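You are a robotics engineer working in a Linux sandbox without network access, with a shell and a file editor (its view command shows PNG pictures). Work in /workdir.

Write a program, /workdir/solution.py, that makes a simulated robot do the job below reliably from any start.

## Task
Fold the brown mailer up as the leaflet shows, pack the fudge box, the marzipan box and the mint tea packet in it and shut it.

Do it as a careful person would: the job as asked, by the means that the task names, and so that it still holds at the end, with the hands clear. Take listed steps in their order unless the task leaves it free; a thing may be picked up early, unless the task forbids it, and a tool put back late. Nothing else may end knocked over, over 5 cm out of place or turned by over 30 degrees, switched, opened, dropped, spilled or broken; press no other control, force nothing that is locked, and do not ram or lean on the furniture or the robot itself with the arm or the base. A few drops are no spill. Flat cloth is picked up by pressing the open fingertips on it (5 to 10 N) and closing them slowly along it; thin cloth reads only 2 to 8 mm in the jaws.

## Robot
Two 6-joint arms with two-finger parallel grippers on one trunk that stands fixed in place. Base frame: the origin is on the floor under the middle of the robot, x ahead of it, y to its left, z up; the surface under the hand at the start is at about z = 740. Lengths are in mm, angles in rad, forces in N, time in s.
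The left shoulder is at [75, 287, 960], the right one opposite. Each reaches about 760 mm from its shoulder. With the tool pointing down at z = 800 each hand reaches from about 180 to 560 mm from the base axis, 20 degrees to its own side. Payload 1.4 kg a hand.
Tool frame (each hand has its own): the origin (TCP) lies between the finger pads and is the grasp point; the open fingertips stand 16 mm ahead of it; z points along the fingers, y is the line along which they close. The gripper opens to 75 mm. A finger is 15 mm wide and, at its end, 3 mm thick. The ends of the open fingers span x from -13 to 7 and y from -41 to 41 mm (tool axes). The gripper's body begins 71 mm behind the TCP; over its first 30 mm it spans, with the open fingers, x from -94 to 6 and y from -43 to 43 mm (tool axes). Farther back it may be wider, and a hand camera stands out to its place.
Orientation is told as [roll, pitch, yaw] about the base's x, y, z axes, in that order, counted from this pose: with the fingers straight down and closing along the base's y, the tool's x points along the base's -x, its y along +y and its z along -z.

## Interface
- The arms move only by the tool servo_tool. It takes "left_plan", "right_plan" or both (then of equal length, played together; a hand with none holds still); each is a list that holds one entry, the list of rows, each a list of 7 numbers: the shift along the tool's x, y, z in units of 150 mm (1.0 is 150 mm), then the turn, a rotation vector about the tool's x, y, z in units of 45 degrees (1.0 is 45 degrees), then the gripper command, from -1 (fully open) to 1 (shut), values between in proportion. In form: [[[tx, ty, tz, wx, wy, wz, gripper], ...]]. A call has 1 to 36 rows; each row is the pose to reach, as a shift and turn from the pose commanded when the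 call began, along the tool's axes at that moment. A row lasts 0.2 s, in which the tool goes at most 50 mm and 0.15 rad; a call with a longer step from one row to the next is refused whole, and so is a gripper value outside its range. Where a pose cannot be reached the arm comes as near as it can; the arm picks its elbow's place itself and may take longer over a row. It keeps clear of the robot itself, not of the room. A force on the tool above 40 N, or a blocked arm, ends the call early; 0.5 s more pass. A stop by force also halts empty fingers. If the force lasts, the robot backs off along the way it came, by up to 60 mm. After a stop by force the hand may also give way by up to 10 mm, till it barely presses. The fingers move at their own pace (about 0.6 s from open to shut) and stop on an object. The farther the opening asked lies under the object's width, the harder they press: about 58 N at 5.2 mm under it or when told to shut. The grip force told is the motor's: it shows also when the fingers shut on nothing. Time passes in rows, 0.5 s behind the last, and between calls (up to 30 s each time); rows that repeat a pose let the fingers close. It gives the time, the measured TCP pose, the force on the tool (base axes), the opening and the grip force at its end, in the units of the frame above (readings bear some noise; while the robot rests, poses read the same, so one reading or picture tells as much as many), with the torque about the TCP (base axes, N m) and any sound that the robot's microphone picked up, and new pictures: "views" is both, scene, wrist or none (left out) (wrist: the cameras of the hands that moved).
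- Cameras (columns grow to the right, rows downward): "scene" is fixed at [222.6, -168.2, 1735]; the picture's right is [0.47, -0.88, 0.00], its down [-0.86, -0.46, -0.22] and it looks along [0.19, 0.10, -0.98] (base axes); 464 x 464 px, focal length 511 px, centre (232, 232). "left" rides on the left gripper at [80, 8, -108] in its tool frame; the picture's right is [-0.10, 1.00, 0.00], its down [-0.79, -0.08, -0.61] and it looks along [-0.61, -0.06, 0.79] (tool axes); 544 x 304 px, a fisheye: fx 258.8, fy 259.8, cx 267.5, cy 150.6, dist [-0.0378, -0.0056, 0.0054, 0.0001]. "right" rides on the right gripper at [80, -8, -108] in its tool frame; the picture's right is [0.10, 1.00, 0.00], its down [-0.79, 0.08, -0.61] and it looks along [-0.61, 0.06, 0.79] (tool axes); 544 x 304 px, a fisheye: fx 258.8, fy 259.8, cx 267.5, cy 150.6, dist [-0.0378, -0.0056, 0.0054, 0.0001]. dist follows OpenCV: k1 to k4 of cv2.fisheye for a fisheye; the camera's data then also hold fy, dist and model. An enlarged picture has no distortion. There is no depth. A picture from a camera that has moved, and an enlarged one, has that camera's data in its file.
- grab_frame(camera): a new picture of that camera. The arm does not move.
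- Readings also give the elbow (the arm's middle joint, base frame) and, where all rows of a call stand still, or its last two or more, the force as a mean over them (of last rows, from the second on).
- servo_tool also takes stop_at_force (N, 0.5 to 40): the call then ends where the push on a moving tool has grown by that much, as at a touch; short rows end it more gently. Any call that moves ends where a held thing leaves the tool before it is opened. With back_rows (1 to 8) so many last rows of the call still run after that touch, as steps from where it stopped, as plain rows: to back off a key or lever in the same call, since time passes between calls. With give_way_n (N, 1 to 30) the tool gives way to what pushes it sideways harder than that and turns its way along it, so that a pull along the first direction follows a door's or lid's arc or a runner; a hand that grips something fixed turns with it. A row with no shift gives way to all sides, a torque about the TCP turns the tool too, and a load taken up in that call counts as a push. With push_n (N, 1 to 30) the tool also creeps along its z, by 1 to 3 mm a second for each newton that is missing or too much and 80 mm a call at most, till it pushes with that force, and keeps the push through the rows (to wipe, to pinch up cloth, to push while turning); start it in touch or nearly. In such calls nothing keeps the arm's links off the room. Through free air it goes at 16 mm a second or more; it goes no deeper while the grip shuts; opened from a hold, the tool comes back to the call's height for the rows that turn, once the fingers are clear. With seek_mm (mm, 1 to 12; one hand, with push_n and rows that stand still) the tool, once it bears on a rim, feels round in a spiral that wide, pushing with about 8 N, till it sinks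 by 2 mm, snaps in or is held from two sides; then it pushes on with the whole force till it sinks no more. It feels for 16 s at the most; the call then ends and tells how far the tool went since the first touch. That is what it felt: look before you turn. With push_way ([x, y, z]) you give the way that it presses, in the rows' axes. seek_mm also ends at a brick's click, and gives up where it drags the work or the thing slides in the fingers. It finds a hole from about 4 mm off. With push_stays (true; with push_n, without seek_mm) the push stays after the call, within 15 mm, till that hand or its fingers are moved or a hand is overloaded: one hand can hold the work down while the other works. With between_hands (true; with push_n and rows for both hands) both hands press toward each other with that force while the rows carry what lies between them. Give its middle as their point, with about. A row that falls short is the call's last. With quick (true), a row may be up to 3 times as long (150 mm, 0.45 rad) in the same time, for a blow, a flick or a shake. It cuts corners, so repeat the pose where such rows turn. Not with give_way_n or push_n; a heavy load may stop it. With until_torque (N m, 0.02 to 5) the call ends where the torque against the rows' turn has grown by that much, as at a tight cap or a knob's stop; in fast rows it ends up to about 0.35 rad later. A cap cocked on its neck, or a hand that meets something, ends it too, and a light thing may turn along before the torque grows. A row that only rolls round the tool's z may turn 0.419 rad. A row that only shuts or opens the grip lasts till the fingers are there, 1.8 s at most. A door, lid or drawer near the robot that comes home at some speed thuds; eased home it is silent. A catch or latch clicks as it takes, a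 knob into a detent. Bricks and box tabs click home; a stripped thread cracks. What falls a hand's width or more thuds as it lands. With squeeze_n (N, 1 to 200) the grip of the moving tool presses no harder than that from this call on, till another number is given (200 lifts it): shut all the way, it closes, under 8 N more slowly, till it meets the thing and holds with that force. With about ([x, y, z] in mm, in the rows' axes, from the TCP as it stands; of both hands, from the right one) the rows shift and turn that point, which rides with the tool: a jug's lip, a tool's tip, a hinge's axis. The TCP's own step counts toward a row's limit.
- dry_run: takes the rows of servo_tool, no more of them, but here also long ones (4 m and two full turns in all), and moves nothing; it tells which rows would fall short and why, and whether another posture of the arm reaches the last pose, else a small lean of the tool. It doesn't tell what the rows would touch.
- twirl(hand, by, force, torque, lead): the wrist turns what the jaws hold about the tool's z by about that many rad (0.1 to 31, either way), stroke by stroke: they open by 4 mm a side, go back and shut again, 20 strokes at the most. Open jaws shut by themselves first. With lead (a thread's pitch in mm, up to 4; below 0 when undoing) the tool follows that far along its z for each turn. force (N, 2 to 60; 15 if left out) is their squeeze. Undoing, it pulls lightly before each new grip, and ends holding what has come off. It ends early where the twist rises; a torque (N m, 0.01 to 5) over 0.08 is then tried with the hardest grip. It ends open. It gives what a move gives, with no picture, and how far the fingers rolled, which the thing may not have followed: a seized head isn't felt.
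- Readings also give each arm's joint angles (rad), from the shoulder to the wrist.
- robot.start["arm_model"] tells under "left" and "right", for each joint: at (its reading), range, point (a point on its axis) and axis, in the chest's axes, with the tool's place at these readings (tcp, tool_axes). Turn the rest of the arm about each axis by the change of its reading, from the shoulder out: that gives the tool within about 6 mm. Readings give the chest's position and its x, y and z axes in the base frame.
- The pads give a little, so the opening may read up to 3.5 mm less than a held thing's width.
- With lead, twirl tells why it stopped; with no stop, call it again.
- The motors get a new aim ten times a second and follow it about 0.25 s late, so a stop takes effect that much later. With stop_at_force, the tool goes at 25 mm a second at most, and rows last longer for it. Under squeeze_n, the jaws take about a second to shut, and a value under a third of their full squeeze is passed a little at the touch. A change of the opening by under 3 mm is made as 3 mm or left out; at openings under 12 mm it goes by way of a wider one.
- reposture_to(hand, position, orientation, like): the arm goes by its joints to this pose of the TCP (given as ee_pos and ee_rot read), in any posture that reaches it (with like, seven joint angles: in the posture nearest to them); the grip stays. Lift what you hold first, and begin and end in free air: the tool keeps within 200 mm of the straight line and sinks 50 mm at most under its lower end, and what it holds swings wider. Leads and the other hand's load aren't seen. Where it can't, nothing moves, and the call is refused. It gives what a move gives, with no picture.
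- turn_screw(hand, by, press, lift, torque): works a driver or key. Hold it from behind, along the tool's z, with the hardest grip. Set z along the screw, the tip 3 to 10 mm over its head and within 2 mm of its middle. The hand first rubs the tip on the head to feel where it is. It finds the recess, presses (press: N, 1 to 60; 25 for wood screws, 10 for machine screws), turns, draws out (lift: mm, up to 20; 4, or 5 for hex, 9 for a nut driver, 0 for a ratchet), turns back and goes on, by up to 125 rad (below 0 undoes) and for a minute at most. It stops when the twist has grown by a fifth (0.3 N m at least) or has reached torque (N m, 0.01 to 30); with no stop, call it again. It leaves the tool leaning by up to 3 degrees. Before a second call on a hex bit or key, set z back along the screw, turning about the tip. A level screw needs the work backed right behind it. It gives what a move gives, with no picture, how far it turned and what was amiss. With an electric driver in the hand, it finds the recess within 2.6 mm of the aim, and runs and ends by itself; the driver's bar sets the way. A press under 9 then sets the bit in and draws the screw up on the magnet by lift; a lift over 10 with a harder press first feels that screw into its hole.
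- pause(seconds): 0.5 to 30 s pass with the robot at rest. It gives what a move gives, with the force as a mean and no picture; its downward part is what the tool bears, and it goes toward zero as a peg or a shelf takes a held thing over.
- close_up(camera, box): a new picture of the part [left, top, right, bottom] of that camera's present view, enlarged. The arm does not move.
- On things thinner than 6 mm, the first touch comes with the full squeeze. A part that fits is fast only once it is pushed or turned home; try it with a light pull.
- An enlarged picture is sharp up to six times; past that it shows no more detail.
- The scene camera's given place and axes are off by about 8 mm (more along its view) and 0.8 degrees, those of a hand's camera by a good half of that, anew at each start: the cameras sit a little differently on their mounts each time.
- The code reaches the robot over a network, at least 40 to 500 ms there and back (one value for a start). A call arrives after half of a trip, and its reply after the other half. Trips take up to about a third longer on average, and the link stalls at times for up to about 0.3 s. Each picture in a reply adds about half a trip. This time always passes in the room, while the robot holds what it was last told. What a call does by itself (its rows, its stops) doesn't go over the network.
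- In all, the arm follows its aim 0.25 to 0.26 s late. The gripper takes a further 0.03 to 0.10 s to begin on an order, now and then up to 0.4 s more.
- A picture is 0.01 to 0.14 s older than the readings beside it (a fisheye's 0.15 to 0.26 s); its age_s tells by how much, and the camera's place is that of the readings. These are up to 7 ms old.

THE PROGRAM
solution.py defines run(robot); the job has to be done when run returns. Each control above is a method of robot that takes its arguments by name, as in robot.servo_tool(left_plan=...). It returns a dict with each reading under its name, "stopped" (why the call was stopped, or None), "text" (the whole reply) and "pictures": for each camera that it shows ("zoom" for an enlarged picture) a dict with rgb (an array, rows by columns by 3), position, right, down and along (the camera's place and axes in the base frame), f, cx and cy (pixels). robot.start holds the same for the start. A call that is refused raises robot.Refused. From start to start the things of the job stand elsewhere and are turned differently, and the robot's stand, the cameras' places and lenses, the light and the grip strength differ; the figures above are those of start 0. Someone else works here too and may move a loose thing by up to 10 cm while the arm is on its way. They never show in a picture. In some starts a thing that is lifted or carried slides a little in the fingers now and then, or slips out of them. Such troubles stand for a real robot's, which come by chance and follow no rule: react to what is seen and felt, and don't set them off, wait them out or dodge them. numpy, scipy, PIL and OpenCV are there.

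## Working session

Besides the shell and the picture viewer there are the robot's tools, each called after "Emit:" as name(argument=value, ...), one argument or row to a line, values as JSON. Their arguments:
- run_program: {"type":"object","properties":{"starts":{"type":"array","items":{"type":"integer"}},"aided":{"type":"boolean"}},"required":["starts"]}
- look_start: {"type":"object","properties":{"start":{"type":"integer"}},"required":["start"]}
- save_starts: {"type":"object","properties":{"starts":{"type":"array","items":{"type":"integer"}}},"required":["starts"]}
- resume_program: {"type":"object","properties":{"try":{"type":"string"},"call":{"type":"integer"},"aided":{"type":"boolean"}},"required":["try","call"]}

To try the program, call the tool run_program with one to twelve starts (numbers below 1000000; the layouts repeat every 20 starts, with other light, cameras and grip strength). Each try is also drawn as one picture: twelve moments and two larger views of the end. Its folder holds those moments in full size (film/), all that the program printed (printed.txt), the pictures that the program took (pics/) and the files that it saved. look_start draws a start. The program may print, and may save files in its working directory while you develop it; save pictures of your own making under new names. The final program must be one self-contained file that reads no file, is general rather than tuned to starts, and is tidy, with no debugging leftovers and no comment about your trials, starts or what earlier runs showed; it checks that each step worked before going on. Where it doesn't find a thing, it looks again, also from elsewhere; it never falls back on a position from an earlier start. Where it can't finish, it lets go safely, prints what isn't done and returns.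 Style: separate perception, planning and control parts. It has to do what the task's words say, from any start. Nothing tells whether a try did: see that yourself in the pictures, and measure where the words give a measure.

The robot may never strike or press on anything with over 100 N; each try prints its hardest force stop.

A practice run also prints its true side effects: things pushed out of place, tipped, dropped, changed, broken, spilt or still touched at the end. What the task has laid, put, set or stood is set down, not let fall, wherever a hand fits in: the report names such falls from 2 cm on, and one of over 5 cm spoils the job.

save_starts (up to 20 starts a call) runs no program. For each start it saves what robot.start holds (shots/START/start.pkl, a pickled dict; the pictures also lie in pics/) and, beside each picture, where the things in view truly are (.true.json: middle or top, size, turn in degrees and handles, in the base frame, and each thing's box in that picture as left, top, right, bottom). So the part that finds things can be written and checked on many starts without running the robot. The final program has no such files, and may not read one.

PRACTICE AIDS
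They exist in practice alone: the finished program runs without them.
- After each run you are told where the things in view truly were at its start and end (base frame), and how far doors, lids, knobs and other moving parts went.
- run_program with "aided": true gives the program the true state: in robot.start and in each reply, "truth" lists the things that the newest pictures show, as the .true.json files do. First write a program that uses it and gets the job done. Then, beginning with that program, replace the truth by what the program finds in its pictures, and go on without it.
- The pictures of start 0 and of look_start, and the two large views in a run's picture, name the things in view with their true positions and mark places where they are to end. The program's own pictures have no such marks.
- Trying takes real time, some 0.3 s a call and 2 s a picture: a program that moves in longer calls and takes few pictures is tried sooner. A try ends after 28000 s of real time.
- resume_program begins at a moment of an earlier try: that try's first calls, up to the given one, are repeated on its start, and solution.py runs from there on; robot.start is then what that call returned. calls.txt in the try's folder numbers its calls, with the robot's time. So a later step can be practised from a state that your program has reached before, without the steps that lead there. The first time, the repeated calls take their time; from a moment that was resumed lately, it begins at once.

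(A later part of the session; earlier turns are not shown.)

```bash
cd /workdir && wc -l src/*.py && cat dev/e_std.py && cat mk.sh final.sh
```

```text
    97 src/a_geometry.py
    72 src/b_mailer.py
    94 src/c_arm.py
   301 src/d_vision.py
   292 src/e_sight.py
   399 src/f_plan.py
   103 src/g_control.py
   198 src/h_job.py
   553 src/i_steps.py
  2109 total
FIX=False; WATCH=(4,5)+tuple(range(8,15))
def fine(j,stage,least=3):
    go=j.go_both
    def g(plans,**k):
        h=max(plans,key=lambda h:len(plans[h])); keys=plans[h]
        if j.stage in stage and len(keys)>=least and not k.get('free'):
            for q in keys: go({**plans,h:[q]},**{**k,'hold':k.get('hold',1) if q is keys[-1] else 0}); log('    want',apply(q.t,TIP).round())
            return
        return go(plans,**k)
    j.go_both=g
def main(j,first): steps(j,first)
cat src/*.py dev/exp.py dev/e1.py > solution.py
cat src/*.py > solution.py
```

```bash
cd /workdir && cat src/i_steps.py
```

```text
# ---------------------------------------------------------------- control: the job's steps

ROLLED = {"back ear": 90, "front ear": 90, "outer": 90, "top": 84, "inner": 96}


def each(crease, *angles, **others):
    """Outcomes that differ in one crease's angle."""
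    return [{crease: angle, **others} for angle in angles]


class Job(Bench):
    """The steps of the job. Each is attempted, checked by sight and attempted again if need be."""

    def __init__(self, robot):
        super().__init__(robot)
        self.packed = {}

    def attempt(self, what, action):
        try:
            action()
        except Hindered as trouble:
            print(f"{what}: {trouble}")
            self.get_clear(*SIDE)

    def achieve(self, what, done, action, outcomes=lambda: [{}], measure=(), tries=5):
        for _ in range(tries):
            if done():
                return
            self.attempt(what, self.square_up if self.has_strayed() else action)
            self.survey(outcomes(), measure)
        if not done():
            raise Unfinished(what)

    def lies_at(self, goal, slack=15.0):
        off = inverse(goal) @ self.frame
        return np.hypot(*off[:2, 3]) < slack and abs(yaw_of(off)) < slack / 3

    def toward(self, hand, x=None, y=None):
        """The motion, in a hand's planning axes, that brings the mailer square to a place."""
        here = self.frame[:3, 3]
        motion = inverse(self.frame) @ on_table(here[0] if x is None else x, here[1] if y is None else y, 0)
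        return motion if hand == "left" else MIRROR @ motion @ MIRROR

    def shifted(self, hand, motion):
        motion = motion if hand == "left" else MIRROR @ motion @ MIRROR
        self.frame = self.frame @ motion
        self.home = None if self.home is None else self.frame
        self.sight.adopt(self.sight.belief.assuming(box=self.sight.belief.box @ motion, slide=4))

    def has_front(self):
        return self.angles["front"] > 60

    def has_strayed(self):
        return self.home is not None and not self.lies_at(self.home, 36) and max(self.angles["lid"], self.angles["base"]) < 15

    def square_up(self):
        if not self.has_front():
            return self.slide_blank(self.home)
        self.shift_tray(np.clip(self.frame[1, 3], *WORK_Y) if self.locked else self.home[1, 3])

    def shift_tray(self, y):
        hand = self.near_hand()
        self.hold_front_wall(hand, self.angles["front"], 3, y)
        self.let_go(hand)

    # -- room to work

    def make_room(self):
        self.find_items(ITEMS)
        self.sight.ground.add([footprint(*item) for item in self.sight.items.items()])
        goal = work_place(self.frame, self.sight.items, self.sight.ground)
        for name in ITEMS:
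            self.put_aside(name, goal)
        self.achieve("sliding the blank square", lambda: self.lies_at(goal), lambda: self.slide_blank(goal))
        self.home = goal

    def slide_blank(self, goal):
        press, plans = 8, {}
        self.go_both({hand: [slide_key(120), slide_key(10)] for hand in SIDE}, free=True)
        for hand in SIDE:
            self.bear_down(hand, slide_key(0, press))
            plans[hand] = drag_keys(*(frame @ slide_key(3).on_side(hand).t for frame in (self.frame, goal)), press)
        self.move(plans, step=10, push_n=press)
        self.shifted("left", inverse(self.frame) @ goal)
        self.go_both({hand: [slide_key(8), slide_key(70)] for hand in SIDE}, free=True)

    # -- ears, back wall and front wall

    def fold_back_ear(self, hand):
        ear = f"{hand} back ear"
        self.achieve(f"folding the {ear}", lambda: self.angles[ear] > 76, lambda: self.work_back_ear(hand),
                     lambda: each(ear, 0, 12, 25, 45, 65, 85), [ear], tries=7)

    def pin(self, hand, place):
        self.approach(hand, press_key(place, 120).off(v=30), press_key(place, 60))
        self.go(hand, press_key(place, 10), press_key(place, 3, 3), step=12)
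        self.bear_down(hand, press_key(place, 0, 22))

    def unpin(self, hand, place):
        self.go(hand, press_key(place, 5), press_key(place, 50).off(v=10), free=True)

    def work_back_ear(self, hand):
        angle = self.angles[f"{hand} back ear"]
        self.pin(OTHER[hand], (75, 60))
        if angle < 11:
            self.lift_back_ear(hand)
        else:
            self.sweep_back_ear(hand, angle)
        self.unpin(OTHER[hand], (75, 60))

    def lift_back_ear(self, hand):
        keys = ear_lift()
        start = keys[0]

        def beside(v, z, force):
            return Key(start.off(v=v, z=z).t, start.width, force, start.at)

        def contact():
            return apply(self.tool(hand) @ inverse(start.t), start.at) - start.at

        self.approach(hand, start.off(v=30, z=120), start.off(v=10, z=50))
        self.go(hand, start.off(v=10, z=10), step=20)
        self.go(hand, beside(10, -1, -4 * UP), step=5)
        table = contact()[2] + 0.12 * (self.control.force(hand)[2] - 3)
        self.go(hand, beside(3, table, -5 * UP), beside(0, table, (0, -11, -7)), step=6)
        keys = [key.moved(shift(0, contact()[1], table)) for key in keys]
        self.go(hand, *keys, step=10, hold=10)
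        self.go(hand, keys[-3].off(v=8), keys[-3].off(v=35, z=10), keys[-3].off(v=45, z=70), step=15, free=True)

    def sweep_back_ear(self, hand, angle):
        keys = ear_sweep(angle, 148)
        self.approach(hand, keys[0].off(v=40, z=120), keys[0].off(v=22, z=45))
        self.go(hand, keys[0].off(v=20), keys[0], step=8)
        self.go(hand, *keys[1:], step=10, hold=25)
        self.go(hand, keys[-3], keys[-4].off(v=18), keys[-4].off(v=45, z=70), free=True)

    def fold_back_wall(self, lowest=35):
        """Raises the back wall so far that the lid's weight does not tip the mailer."""
        def done():
            return self.angles["back"] > lowest and (self.angles["base"] < 12 or not self.has_front())

        def outcomes():
            return each("back", 0, 20, 32, 45, base=0) + [{"back": angle, "base": angle} for angle in (15, 28, 42)]

        self.achieve("raising the back wall", done, self.raise_back_wall, outcomes, ["back"])

    def take_back_ear(self, hand, u, spin):
        self.grasp(hand, ear_grip(named(hand, self.angles), u, spin), back=50)
        return carried(self.tool(hand), BACK_EAR, named(hand, self.angles))

    def raise_back_wall(self):
        """One hand holds the base down while the other turns the wall up by its ear, as far as the wrist allows."""
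        holder, wall = self.near_hand(), self.angles["back"]
        hand, spin = OTHER[holder], min(wall + np.interp(abs(self.frame[1, 3]), (60, 120), (12, 7)), 42)
        if self.has_front():
            self.hold_front_wall(holder, self.angles["front"], 22)
        else:
            self.pin(holder, (0, 42))
        self.sight.adopt(self.sight.belief.assuming({"base": 0}, 1))
        grip, top = self.take_back_ear(hand, 84, spin), spin + 42
        self.go(hand, *(raising_key(grip, angle) for angle in np.linspace(wall + 12, top, 5)), step=6, hold=25)
        self.check_hold(hand)
        self.go(hand, *(back_wall_key(grip, sprung_back(top) + more, 2, 0) for more in (15, 2)), step=8)
        self.let_go(hand)
        if self.has_front():
            self.let_go(holder)
        else:
            self.unpin(holder, (0, 42))

    def fold_front_wall(self):
        def outcomes():
            back, ears = self.angles["back"], {f"{side} front ear": -3 for side in SIDE}
            return (each("front", 0, 30, 55, 70, 83, base=0, back=back - 3, **ears) + each("front", 0, 20, 83, base=back)
                    + [{"front": 83, "base": 18, "back": 18}])

        self.achieve("folding the front wall", lambda: self.angles["front"] > 78, self.work_front_wall, outcomes,
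                     ["front", "base"], tries=7)

    def work_front_wall(self):
        hand, tilt, wall, back = self.near_hand(), self.angles["base"], self.angles["front"], self.angles["back"]
        if tilt + wall < 30:
            self.approach(hand, lid_down_key(back, 30).off(u=-20, z=60), lid_down_key(back, 25))
            self.go(hand, *(lid_down_key(angle) for angle in np.linspace(back, 6, 4)), step=10)
            self.go(hand, lid_down_key(6).off(z=130), free=True)
            return
        self.grasp(hand, tipped_front_grip(tilt, wall), back=44)
        self.shifted(hand, self.toward(hand, OVERFOLD_X))
        raising = [(tilt, 40, 0.3), (0.6 * tilt, 62, 0.45), (3 + 0.1 * tilt, 86, 0.55), (2, 100, 0.6)]
        self.go(hand, *(front_wall_key(*row) for row in raising if row[1] > wall), step=15)
        self.check_hold(hand)
        self.go(hand, front_wall_key(2, 118, 0.7), front_wall_key(0, 130, 0.75), front_wall_key(0, 144, 0.85), hold=28)
        self.check_hold(hand)
        self.go(hand, front_wall_key(1, 120, 0.5))
        self.shifted(hand, self.toward(hand, WORK_X))
        self.go(hand, front_wall_key(2, 105, 0.3), front_wall_key(1, 86, 0))
        self.let_go(hand)

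    def hold_front_wall(self, hand, wall, press, y=None):
        """Grips the front wall, sets the mailer square and bears down on it."""
        self.grasp(hand, front_grip(self.angles["base"], self.angles["front"], 36, 31, 28, 28))
        t = carried(self.tool(hand), "front", self.angles)({"front": wall})
        self.shifted(hand, self.toward(hand, WORK_X, y))
        self.sight.adopt(self.sight.belief.assuming({"base": 0}))
        self.go(hand, Key(t, 0).off(z=3), step=15)
        self.bear_down(hand, Key(t, 0, -press * UP, (-BASE_U, 31, 0)))
        self.check_hold(hand)

    def fold_front_ear(self, hand):
        ear = f"{hand} front ear"
        self.achieve(f"folding the {ear}", lambda: self.angles[ear] > 76, lambda: self.sweep_front_ear(hand),
                     lambda: each(ear, 0, 30, 55, 70, 85), [ear])

    def sweep_front_ear(self, hand):
        keys = front_ear_sweep(self.angles[f"{hand} front ear"], 136)
        self.hold_front_wall(OTHER[hand], 85, 22)
        self.approach(hand, keys[0].off(back=130, width=OPEN), keys[0].off(back=70, width=OPEN))
        self.go(hand, keys[0].off(back=60, width=OPEN), keys[0].off(back=60), keys[0], step=20)
        self.go(hand, *keys[1:], step=12, hold=25)
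        self.check_hold(OTHER[hand])
        clear = front_ear_sweep(60, 146)[0]
        self.go(hand, keys[-2], front_ear_sweep(100, 146)[0], clear, clear.off(v=30, z=70), step=15, free=True)
        self.let_go(OTHER[hand])

    # -- side walls

    def is_rolled(self, side):
        return self.angles[f"{side} outer"] > 80 and self.angles[f"{side} top"] + self.angles[f"{side} inner"] > 165

    def side_outcomes(self, side):
        rolled = {"back": 90, "front": 89, **{f"left {part}": angle for part, angle in ROLLED.items()}}
        sprung = [{"left outer": outer, "left top": top, "left inner": inner}
                  for outer, top, inner in ((0, 0, 0), (20, 5, 5), (45, 10, 5), (45, 45, 25), (48, 50, 50))]
        return [named(side, outcome) for outcome in [rolled] + sprung]

    def roll_side(self, side):
        clicks = self.control.clicks
        self.achieve(f"rolling the {side} wall", lambda: self.is_rolled(side), lambda: self.roll(side),
                     lambda: self.side_outcomes(side), [f"{side} outer"], tries=6)
        self.lock({f"{side} {part}": angle for part, angle in ROLLED.items()})
        if self.is_rolled(OTHER[side]):
            self.lock({"base": 0, "front": 89.5, "back": 90})
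        for _ in range(2):
            if self.control.clicks < clicks + 2:
                self.attempt(f"pressing the {side} wall home", lambda: (self.clamp(side), self.press_home(side)))
                self.survey()

    def hold_back_wall(self, hand):
        """Grips a back ear and holds the back wall upright; returns the holder, and the key that eases the wall back."""
        wall = self.angles["back"]
        grip, limit = self.take_back_ear(hand, 94, min(wall - self.angles["base"], 44)), min(wall, 44) + 40

        def key(angle, press, pull, limit=limit):
            return back_wall_key(grip, angle, press, pull, limit).moved(shift(3 * UP))

        rows = [(wall + 3, 5, 1), (60, 10, 3), (72, 13, 5), (limit, 15, 6)]
        self.go(hand, *(key(*row) for row in rows if row[0] > wall), step=6)
        self.check_hold(hand)
        self.go(hand, key(90, 20, 8), step=5, hold=8, squeeze_n=26, push_n=20)
        self.go(hand, key(90, 20, 8), hold=3, squeeze_n=200)
        self.check_hold(hand)
        return Holder(key(87, 0, 0, limit - 4).t, (BASE_U, 85, 0), 20, 0.75), key(72, 3, 0, limit - 15)

    def clamp(self, hand):
        """Grips a rolled wall."""
        key = clamp_key(width=40)
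        self.approach(hand, key.off(z=140), key.off(z=70))
        self.go(hand, key, step=15)
        self.go(hand, key.off(width=0), hold=4, squeeze_n=200)
        self.check_hold(hand)

    def squeeze_wall(self, hand):
        """Shuts the jaws till the inner wall lies against the outer one; lifts a little if its tabs catch on the base."""
        for lift in (0, 4, 8, 4):
            keys = [key.moved(shift(lift * UP)) for key in (clamp_key(20, push=5), clamp_key(push=3))]
            self.go(hand, *keys, hold=6, squeeze_n=200)
            if self.control.width(hand) < ROLLED_WIDTH:
                return
        raise Hindered("the inner wall does not come upright")

    def press_home(self, hand):
        """With the jaws lightly round a rolled wall, the palm presses on it till its two tabs click."""
        clicks = self.control.clicks
        self.go(hand, clamp_key(), hold=3, squeeze_n=12)
        beyond = 0
        for depth in range(1, 19):
            self.go(hand, clamp_key(press=min(3 * depth, 24)).moved(shift(-depth * UP)))
            beyond += self.control.clicks > clicks + 1
            if beyond > 3 or np.linalg.norm(self.control.force(hand)) > 33:
                break
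        self.go(hand, clamp_key(), hold=3, squeeze_n=200)
        self.let_go(hand, 30, 90)

    def roll(self, hand):
        holder, sweep, clicks = OTHER[hand], roll_sweep(), self.control.clicks
        self.fold_back_wall(29)
        if self.is_rolled(holder):
            self.clamp(holder)
            holding, easing = Holder(self.tool(holder), (10, 85, 0), 18, 0), None
        else:
            holding, easing = self.hold_back_wall(holder)
        try:
            self.go(hand, sweep[0].off(v=45, z=100), sweep[0].off(v=33), step=40, free=True)
            self.go(holder, holding.key(tilt=9))
            self.go(hand, sweep[0], step=12)
            self.go(holder, holding.key(push=4, prop=0.9))
            self.check_hold(holder)
            self.go(hand, *sweep[1:], step=12)
            self.check_hold(holder)
            self.go(hand, *roll_over(), step=10)
            self.squeeze_wall(hand)
            self.press_home(hand)
        except Hindered as trouble:
            print(f"rolling the {hand} wall: {trouble}")
            self.get_clear(hand)
        if easing and self.control.clicks == clicks:
            self.go(holder, easing, step=8)
        self.let_go(holder, 30, 90)

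    # -- the items

    def find_items(self, names):
        """Looks about for items that have not been seen."""
        for lookout in ITEM_LOOKOUTS:
            missing = [name for name in names if name not in self.sight.items]
            if missing:
                self.sight.spot_items(self.shots_from(lookout), missing)
        if not self.resting:
            self.rest(*SIDE)
        for name in set(names) - set(self.sight.items):
            raise Unfinished(f"the {name} was not found")

    def place_of(self, name):
        self.find_items([name])
        return self.sight.items[name]

    def fetch(self, name, hand, carriage):
        """Takes an item after a close look at it and brings it along its route."""
        seen, expected = self.sight.items, carriage.route[0]
        if OTHER[hand] not in self.resting:
            self.rest(OTHER[hand])
        del seen[name]
        above = Key(expected @ carriage.grip, OPEN)
        self.move({hand: [above.off(z=170), above.off(z=60, back=25)]}, step=45, hold=2, free=True, views="wrist")
        if not self.sight.spot_items(self.shots([hand]), [name]) or distance(seen[name], expected) > 20:
            raise Hindered("it is not where it was")
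        place = seen.pop(name)
        place = place @ turn(UP, 180 * (abs(yaw_of(inverse(expected) @ place)) > 90))
        key = Key(place @ carriage.grip, min(OPEN, ITEMS[name][1] + 26))
        self.move({hand: [key.off(z=45)]})
        if not self.lower(hand, key.off(z=2)):
            seen[name] = place
            raise Hindered("the fingers do not get down beside it")
        self.move({hand: [key.off(z=2, width=0)]}, hold=5, squeeze_n=10)
        route = [Key(t @ carriage.grip, 0) for t in carriage.route[2:]]
        if not (self.carry(name, hand, [key.off(z=CARRY_Z, width=0)], step=15) and self.carry(name, hand, route)):
            self.put_down(name, hand)
            raise Hindered("it was held up on its way")

    def check_item(self, name, hand):
        if abs(self.control.width(hand) - ITEMS[name][1]) > 6:
            raise Hindered("it is not in the hand")

    def carry(self, name, hand, keys, **options):
        """Leads a held item through keys; tells whether it got to the end."""
        arrived = self.control.move({hand: keys}, through_slips=False, **options)
        self.check_item(name, hand)
        return arrived

    def lower(self, hand, *keys):
        """Goes down gently till a touch; tells whether the hand got about as low as the last key."""
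        self.control.move({hand: keys}, step=10, through_slips=False, stop_at_force=18)
        return self.control.tool(hand)[2, 3] < keys[-1].t[2, 3] + 6

    def put_down(self, name, hand):
        """Sets a held item on the table below it and lets go."""
        here = Key(self.control.tool(hand), 0)
        self.lower(hand, here.off(z=TABLE_Z + 5 - apply(here.t, TIP)[2]))
        self.check_item(name, hand)
        opened = Key(self.control.tool(hand), ITEMS[name][1] + 16)
        self.move({hand: [opened, opened, opened.off(z=90, width=OPEN)]}, free=True)

    def best_move(self, name, box, areas, obstacles):
        """The hand and the carriage that bring an item to the handiest free place; None if there is no such place."""
        place = self.place_of(name)
        hand, spots = hand_beside(box, place), free_spots(name, self.sight.items, self.sight.ground, box, areas)
        carriages = [best_carriage(self.control.arms[hand], place, spot, obstacles, FETCHING_PITCHES)
                     for spot in spots[:3] + spots[3::8]]
        return (hand, max(carriages, key=lambda way: way.feasible or way.merit)) if spots else None

    def set_down(self, name, hand, carriage):
        self.fetch(name, hand, carriage)
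        self.put_down(name, hand)
        self.sight.items[name] = shift(-CARRY_Z * UP) @ carriage.route[-1]

    def put_aside(self, name, goal):
        """Moves an item that is in the way, or that the upright lid would screen."""
        def move():
            place, areas = self.place_of(name), work_areas(self.frame, goal)
            screened = place[0, 3] > WORK_X and not packing_carriage(self.control.arms, place, on_table(WORK_X, goal[1, 3], 0))[1].feasible
            return (screened or in_the_way(name, place, areas)) and self.best_move(name, goal, areas, np.zeros((0, 3)))

        self.achieve(f"putting the {name} aside", lambda: not move(), lambda: self.set_down(name, *move()))

    def pack(self, name):
        """Packs an item; if the hand has no room for that, first moves the item or the tray."""
        arms, place = self.control.arms, self.place_of(name)
        hand, carriage = packing_carriage(arms, place, self.frame)
        if not carriage.feasible:
            move, y = self.best_move(name, self.frame, [], apply(self.frame, TRAY_RIM)), handier_y(arms, place, self.frame)
            if y is not None and not (move and move[1].feasible):
                return self.shift_tray(y)
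            if move and move[1].merit > carriage.merit:
                return self.set_down(name, *move)
        self.fetch(name, hand, carriage)
        self.lay_in(name, hand, carriage.grip)

    def lay_in(self, name, hand, grip):
        """Lifts a held item over the side wall and lays it in a free slot; if it is held up, takes it out again."""
        side, (v, floor) = SIDE[hand], free_slot(name, self.packed.values())
        roll = 8 * np.sign(v) * (abs(v) > 20)

        def over(u, v, z, roll=0):
            return Key(self.frame @ shift(u, v, CARD + z) @ turn(X, roll) @ grip, 0)

        way_in = [over(GATE_U, side * 160, CARRY_Z), over(-22, side * 155, 76), over(-15, v, 76), over(0, v, 68)]
        end = over(2, v, floor + 3 + abs(roll) * 0.35, roll)
        arrived = self.carry(name, hand, way_in) and self.lower(hand, over(2, v, 35, roll), end)
        self.check_item(name, hand)
        if not arrived:
            here = Key(self.control.tool(hand), 0)
            way_out = [over(-22, side * 160, 84), over(GATE_U, side * GATE_V, 84), over(GATE_U, side * GATE_V, CARRY_Z)]
            self.carry(name, hand, [here.off(z=way_out[0].t[2, 3] - here.t[2, 3])] + way_out)
            self.put_down(name, hand)
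            raise Hindered("it does not go in")
        end = end.off(width=ITEMS[name][1] + 6)
        self.move({hand: [end]}, hold=2)
        self.move({hand: [end.off(back=50), end.off(back=110)]}, free=True)

    def is_packed(self, name):
        """Looks into the tray for an item that is not known to lie elsewhere."""
        if name not in self.packed and name not in self.sight.items:
            hand = self.near_hand()
            self.go(hand, TRAY_LOOKOUT, step=45, hold=2, free=True, views="wrist")
            span = self.sight.span_in_tray(name, self.shots([hand])[0])
            self.packed.update({name: span} if span else {})
            self.rest(hand)
        return name in self.packed

    def pack_items(self):
        for name in sorted(SLOTS, key=lambda item: not packing_carriage(self.control.arms, self.place_of(item), self.frame)[1].feasible):
            self.achieve(f"packing the {name}", lambda: self.is_packed(name), lambda: self.pack(name), tries=7)

    # -- flap, wings and lid

    def fold_flap(self):
        self.achieve("folding the tuck flap", lambda: self.angles["flap"] > 45, self.bend_flap,
                     lambda: [{"lid": 0, "flap": flap} for flap in (0, 30, 55)], ["flap", "lid"])

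    def bend_flap(self):
        hand, holder = "left", "right"
        self.hold_front_wall(holder, self.angles["front"], 18, 30)
        self.grasp(hand, flap_grip(self.angles["lid"], self.angles["flap"], 40), back=50)
        self.go(hand, flap_grip(-8, 30, 0, 0.3, 4), flap_grip(-18, 70, 0, 0.4, 6), flap_grip(-30, 100, 0, 0.5, 7), hold=25)
        self.go(hand, flap_grip(-10, 75, 0, 0.2, 1), flap_grip(12, 54, 0, 0, -2))
        self.let_go(hand)
        self.let_go(holder)

    def fold_wing(self, hand):
        wing = f"{hand} wing"
        self.achieve(f"folding the {wing}", lambda: self.angles[wing] > 93, lambda: self.sweep_wing(hand),
                     lambda: each(wing, 0, 35, 60, 80, 100), [wing])

    def sweep_wing(self, hand):
        self.hold_front_wall(OTHER[hand], self.angles["front"], 18, 30 * SIDE[hand])
        keys = wing_sweep(self.angles["lid"], self.angles[f"{hand} wing"])
        self.go(hand, keys[0].off(v=60, z=130), keys[0].off(v=40), keys[0], free=True)
        self.go(hand, *keys[1:], step=12, hold=25)
        opened = wing_key(self.angles["lid"], 100, 56)
        self.go(hand, keys[-3], opened, opened.off(v=50, z=10), free=True)
        self.let_go(OTHER[hand])

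    def is_shut(self):
        """Looks from low beside the mailer, where even a slightly raised lid stands out."""
        if self.angles["lid"] > 76:
            self.go("left", LID_LOOKOUT, step=40, hold=2, free=True, views="wrist")
            self.sight.refine(self.shots(["left"]), self.sight.belief.knowing({"flap": 89}).assuming({"lid": 91}, 4, slide=2))
            self.rest("left")
        return self.angles["lid"] > 86.5

    def shut_lid(self):
        def outcomes():
            return [{"lid": lid, "flap": flap} for lid, flap in ((0, 55), (15, 58), (30, 60), (50, 64), (70, 100), (90, 88))]

        self.achieve("shutting the lid", self.is_shut, self.tuck, outcomes, ["lid"])

    def tuck(self):
        hand, stop, lid, flap = "left", "right", self.angles["lid"], self.angles["flap"]
        if lid < 64:
            above = tuck_key(lid, flap, gap=16)
            self.approach(hand, above.off(z=60), above)
            lid = self.angles["lid"]
            rows = [(lid, flap + 5)] + [row for row in ((14, flap + 12), (30, flap + 16), (45, flap + 22)) if row[0] > lid + 2]
            self.go(hand, *(tuck_key(*row) for row in rows), step=10)
            self.go(stop, backstop_key(40).off(v=120, z=120), backstop_key(25).off(z=60), backstop_key(10), free=True)
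            self.go(stop, backstop_key(2), step=6)
            high = max(lid - 3, 48)
            rows = [(high, 90, 3, 3), (high, 104, 6, 4), (high, 114, 8, 5)]
            self.go_both({hand: [pinch_key(*row) for row in rows], stop: [backstop_key(0, row[2] - 2) for row in rows]}, step=4, hold=3)
            rows = [(56, 114, 8, 5), (64, 114, 8, 5), (71, 108, 5, 4)]
            keys = [pinch_key(*row) for row in rows] + [lid_key(73, 6, 20, 56, 2), lid_key(75, 6, 10, 66), lid_key(78, 7, 4)]
            self.go_both({hand: keys, stop: [backstop_key(0, row[2] - 2) for row in rows] + [backstop_key(0, 1)]}, step=6)
            self.go(stop, backstop_key(15), backstop_key(25).off(z=70))
            self.rest(stop)
        else:
            self.approach(hand, lid_key(lid, 0).off(z=90), lid_key(lid, 0).off(z=40))
        self.go(hand, lid_key(82, 9, 0), lid_key(90, 10), step=5)
        self.go(hand, lid_key(90, 20), step=5, hold=25)
        self.go(hand, lid_key(88, 0), lid_key(88, 0).off(z=60), step=6, free=True)

    def withdraw(self, refusal):
        try:
            self.get_clear(*SIDE)
            self.rest(*SIDE)
        except (Hindered, refusal) as trouble:
            print(f"The hands could not be drawn back: {trouble}")

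    def steps(self):
        return [("find the blank", self.calibrate), ("make room", self.make_room),
                ("fold the left back ear", lambda: self.fold_back_ear("left")),
                ("fold the right back ear", lambda: self.fold_back_ear("right")),
                ("raise the back wall", self.fold_back_wall), ("raise the front wall", self.fold_front_wall),
                ("fold the left front ear", lambda: self.fold_front_ear("left")),
                ("fold the right front ear", lambda: self.fold_front_ear("right")),
                ("roll the first side wall", lambda: self.roll_side(self.near_hand())),
                ("roll the second side wall", lambda: self.roll_side("right" if self.is_rolled("left") else "left")),
                ("pack the items", self.pack_items), ("fold the tuck flap", self.fold_flap),
                ("fold the right wing", lambda: self.fold_wing("right")),
                ("fold the left wing", lambda: self.fold_wing("left")), ("shut the lid", self.shut_lid)]


def run(robot):
    job = Job(robot)
    steps = job.steps()
    for index, (_, step) in enumerate(steps):
        try:
            step()
        except (Unfinished, Hindered, robot.Refused) as trouble:
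            print(f"Giving up ({trouble}). Not done: " + ", ".join(what for what, _ in steps[index:]))
            job.withdraw(robot.Refused)
            return
    print("The mailer is folded, packed and shut.")
```

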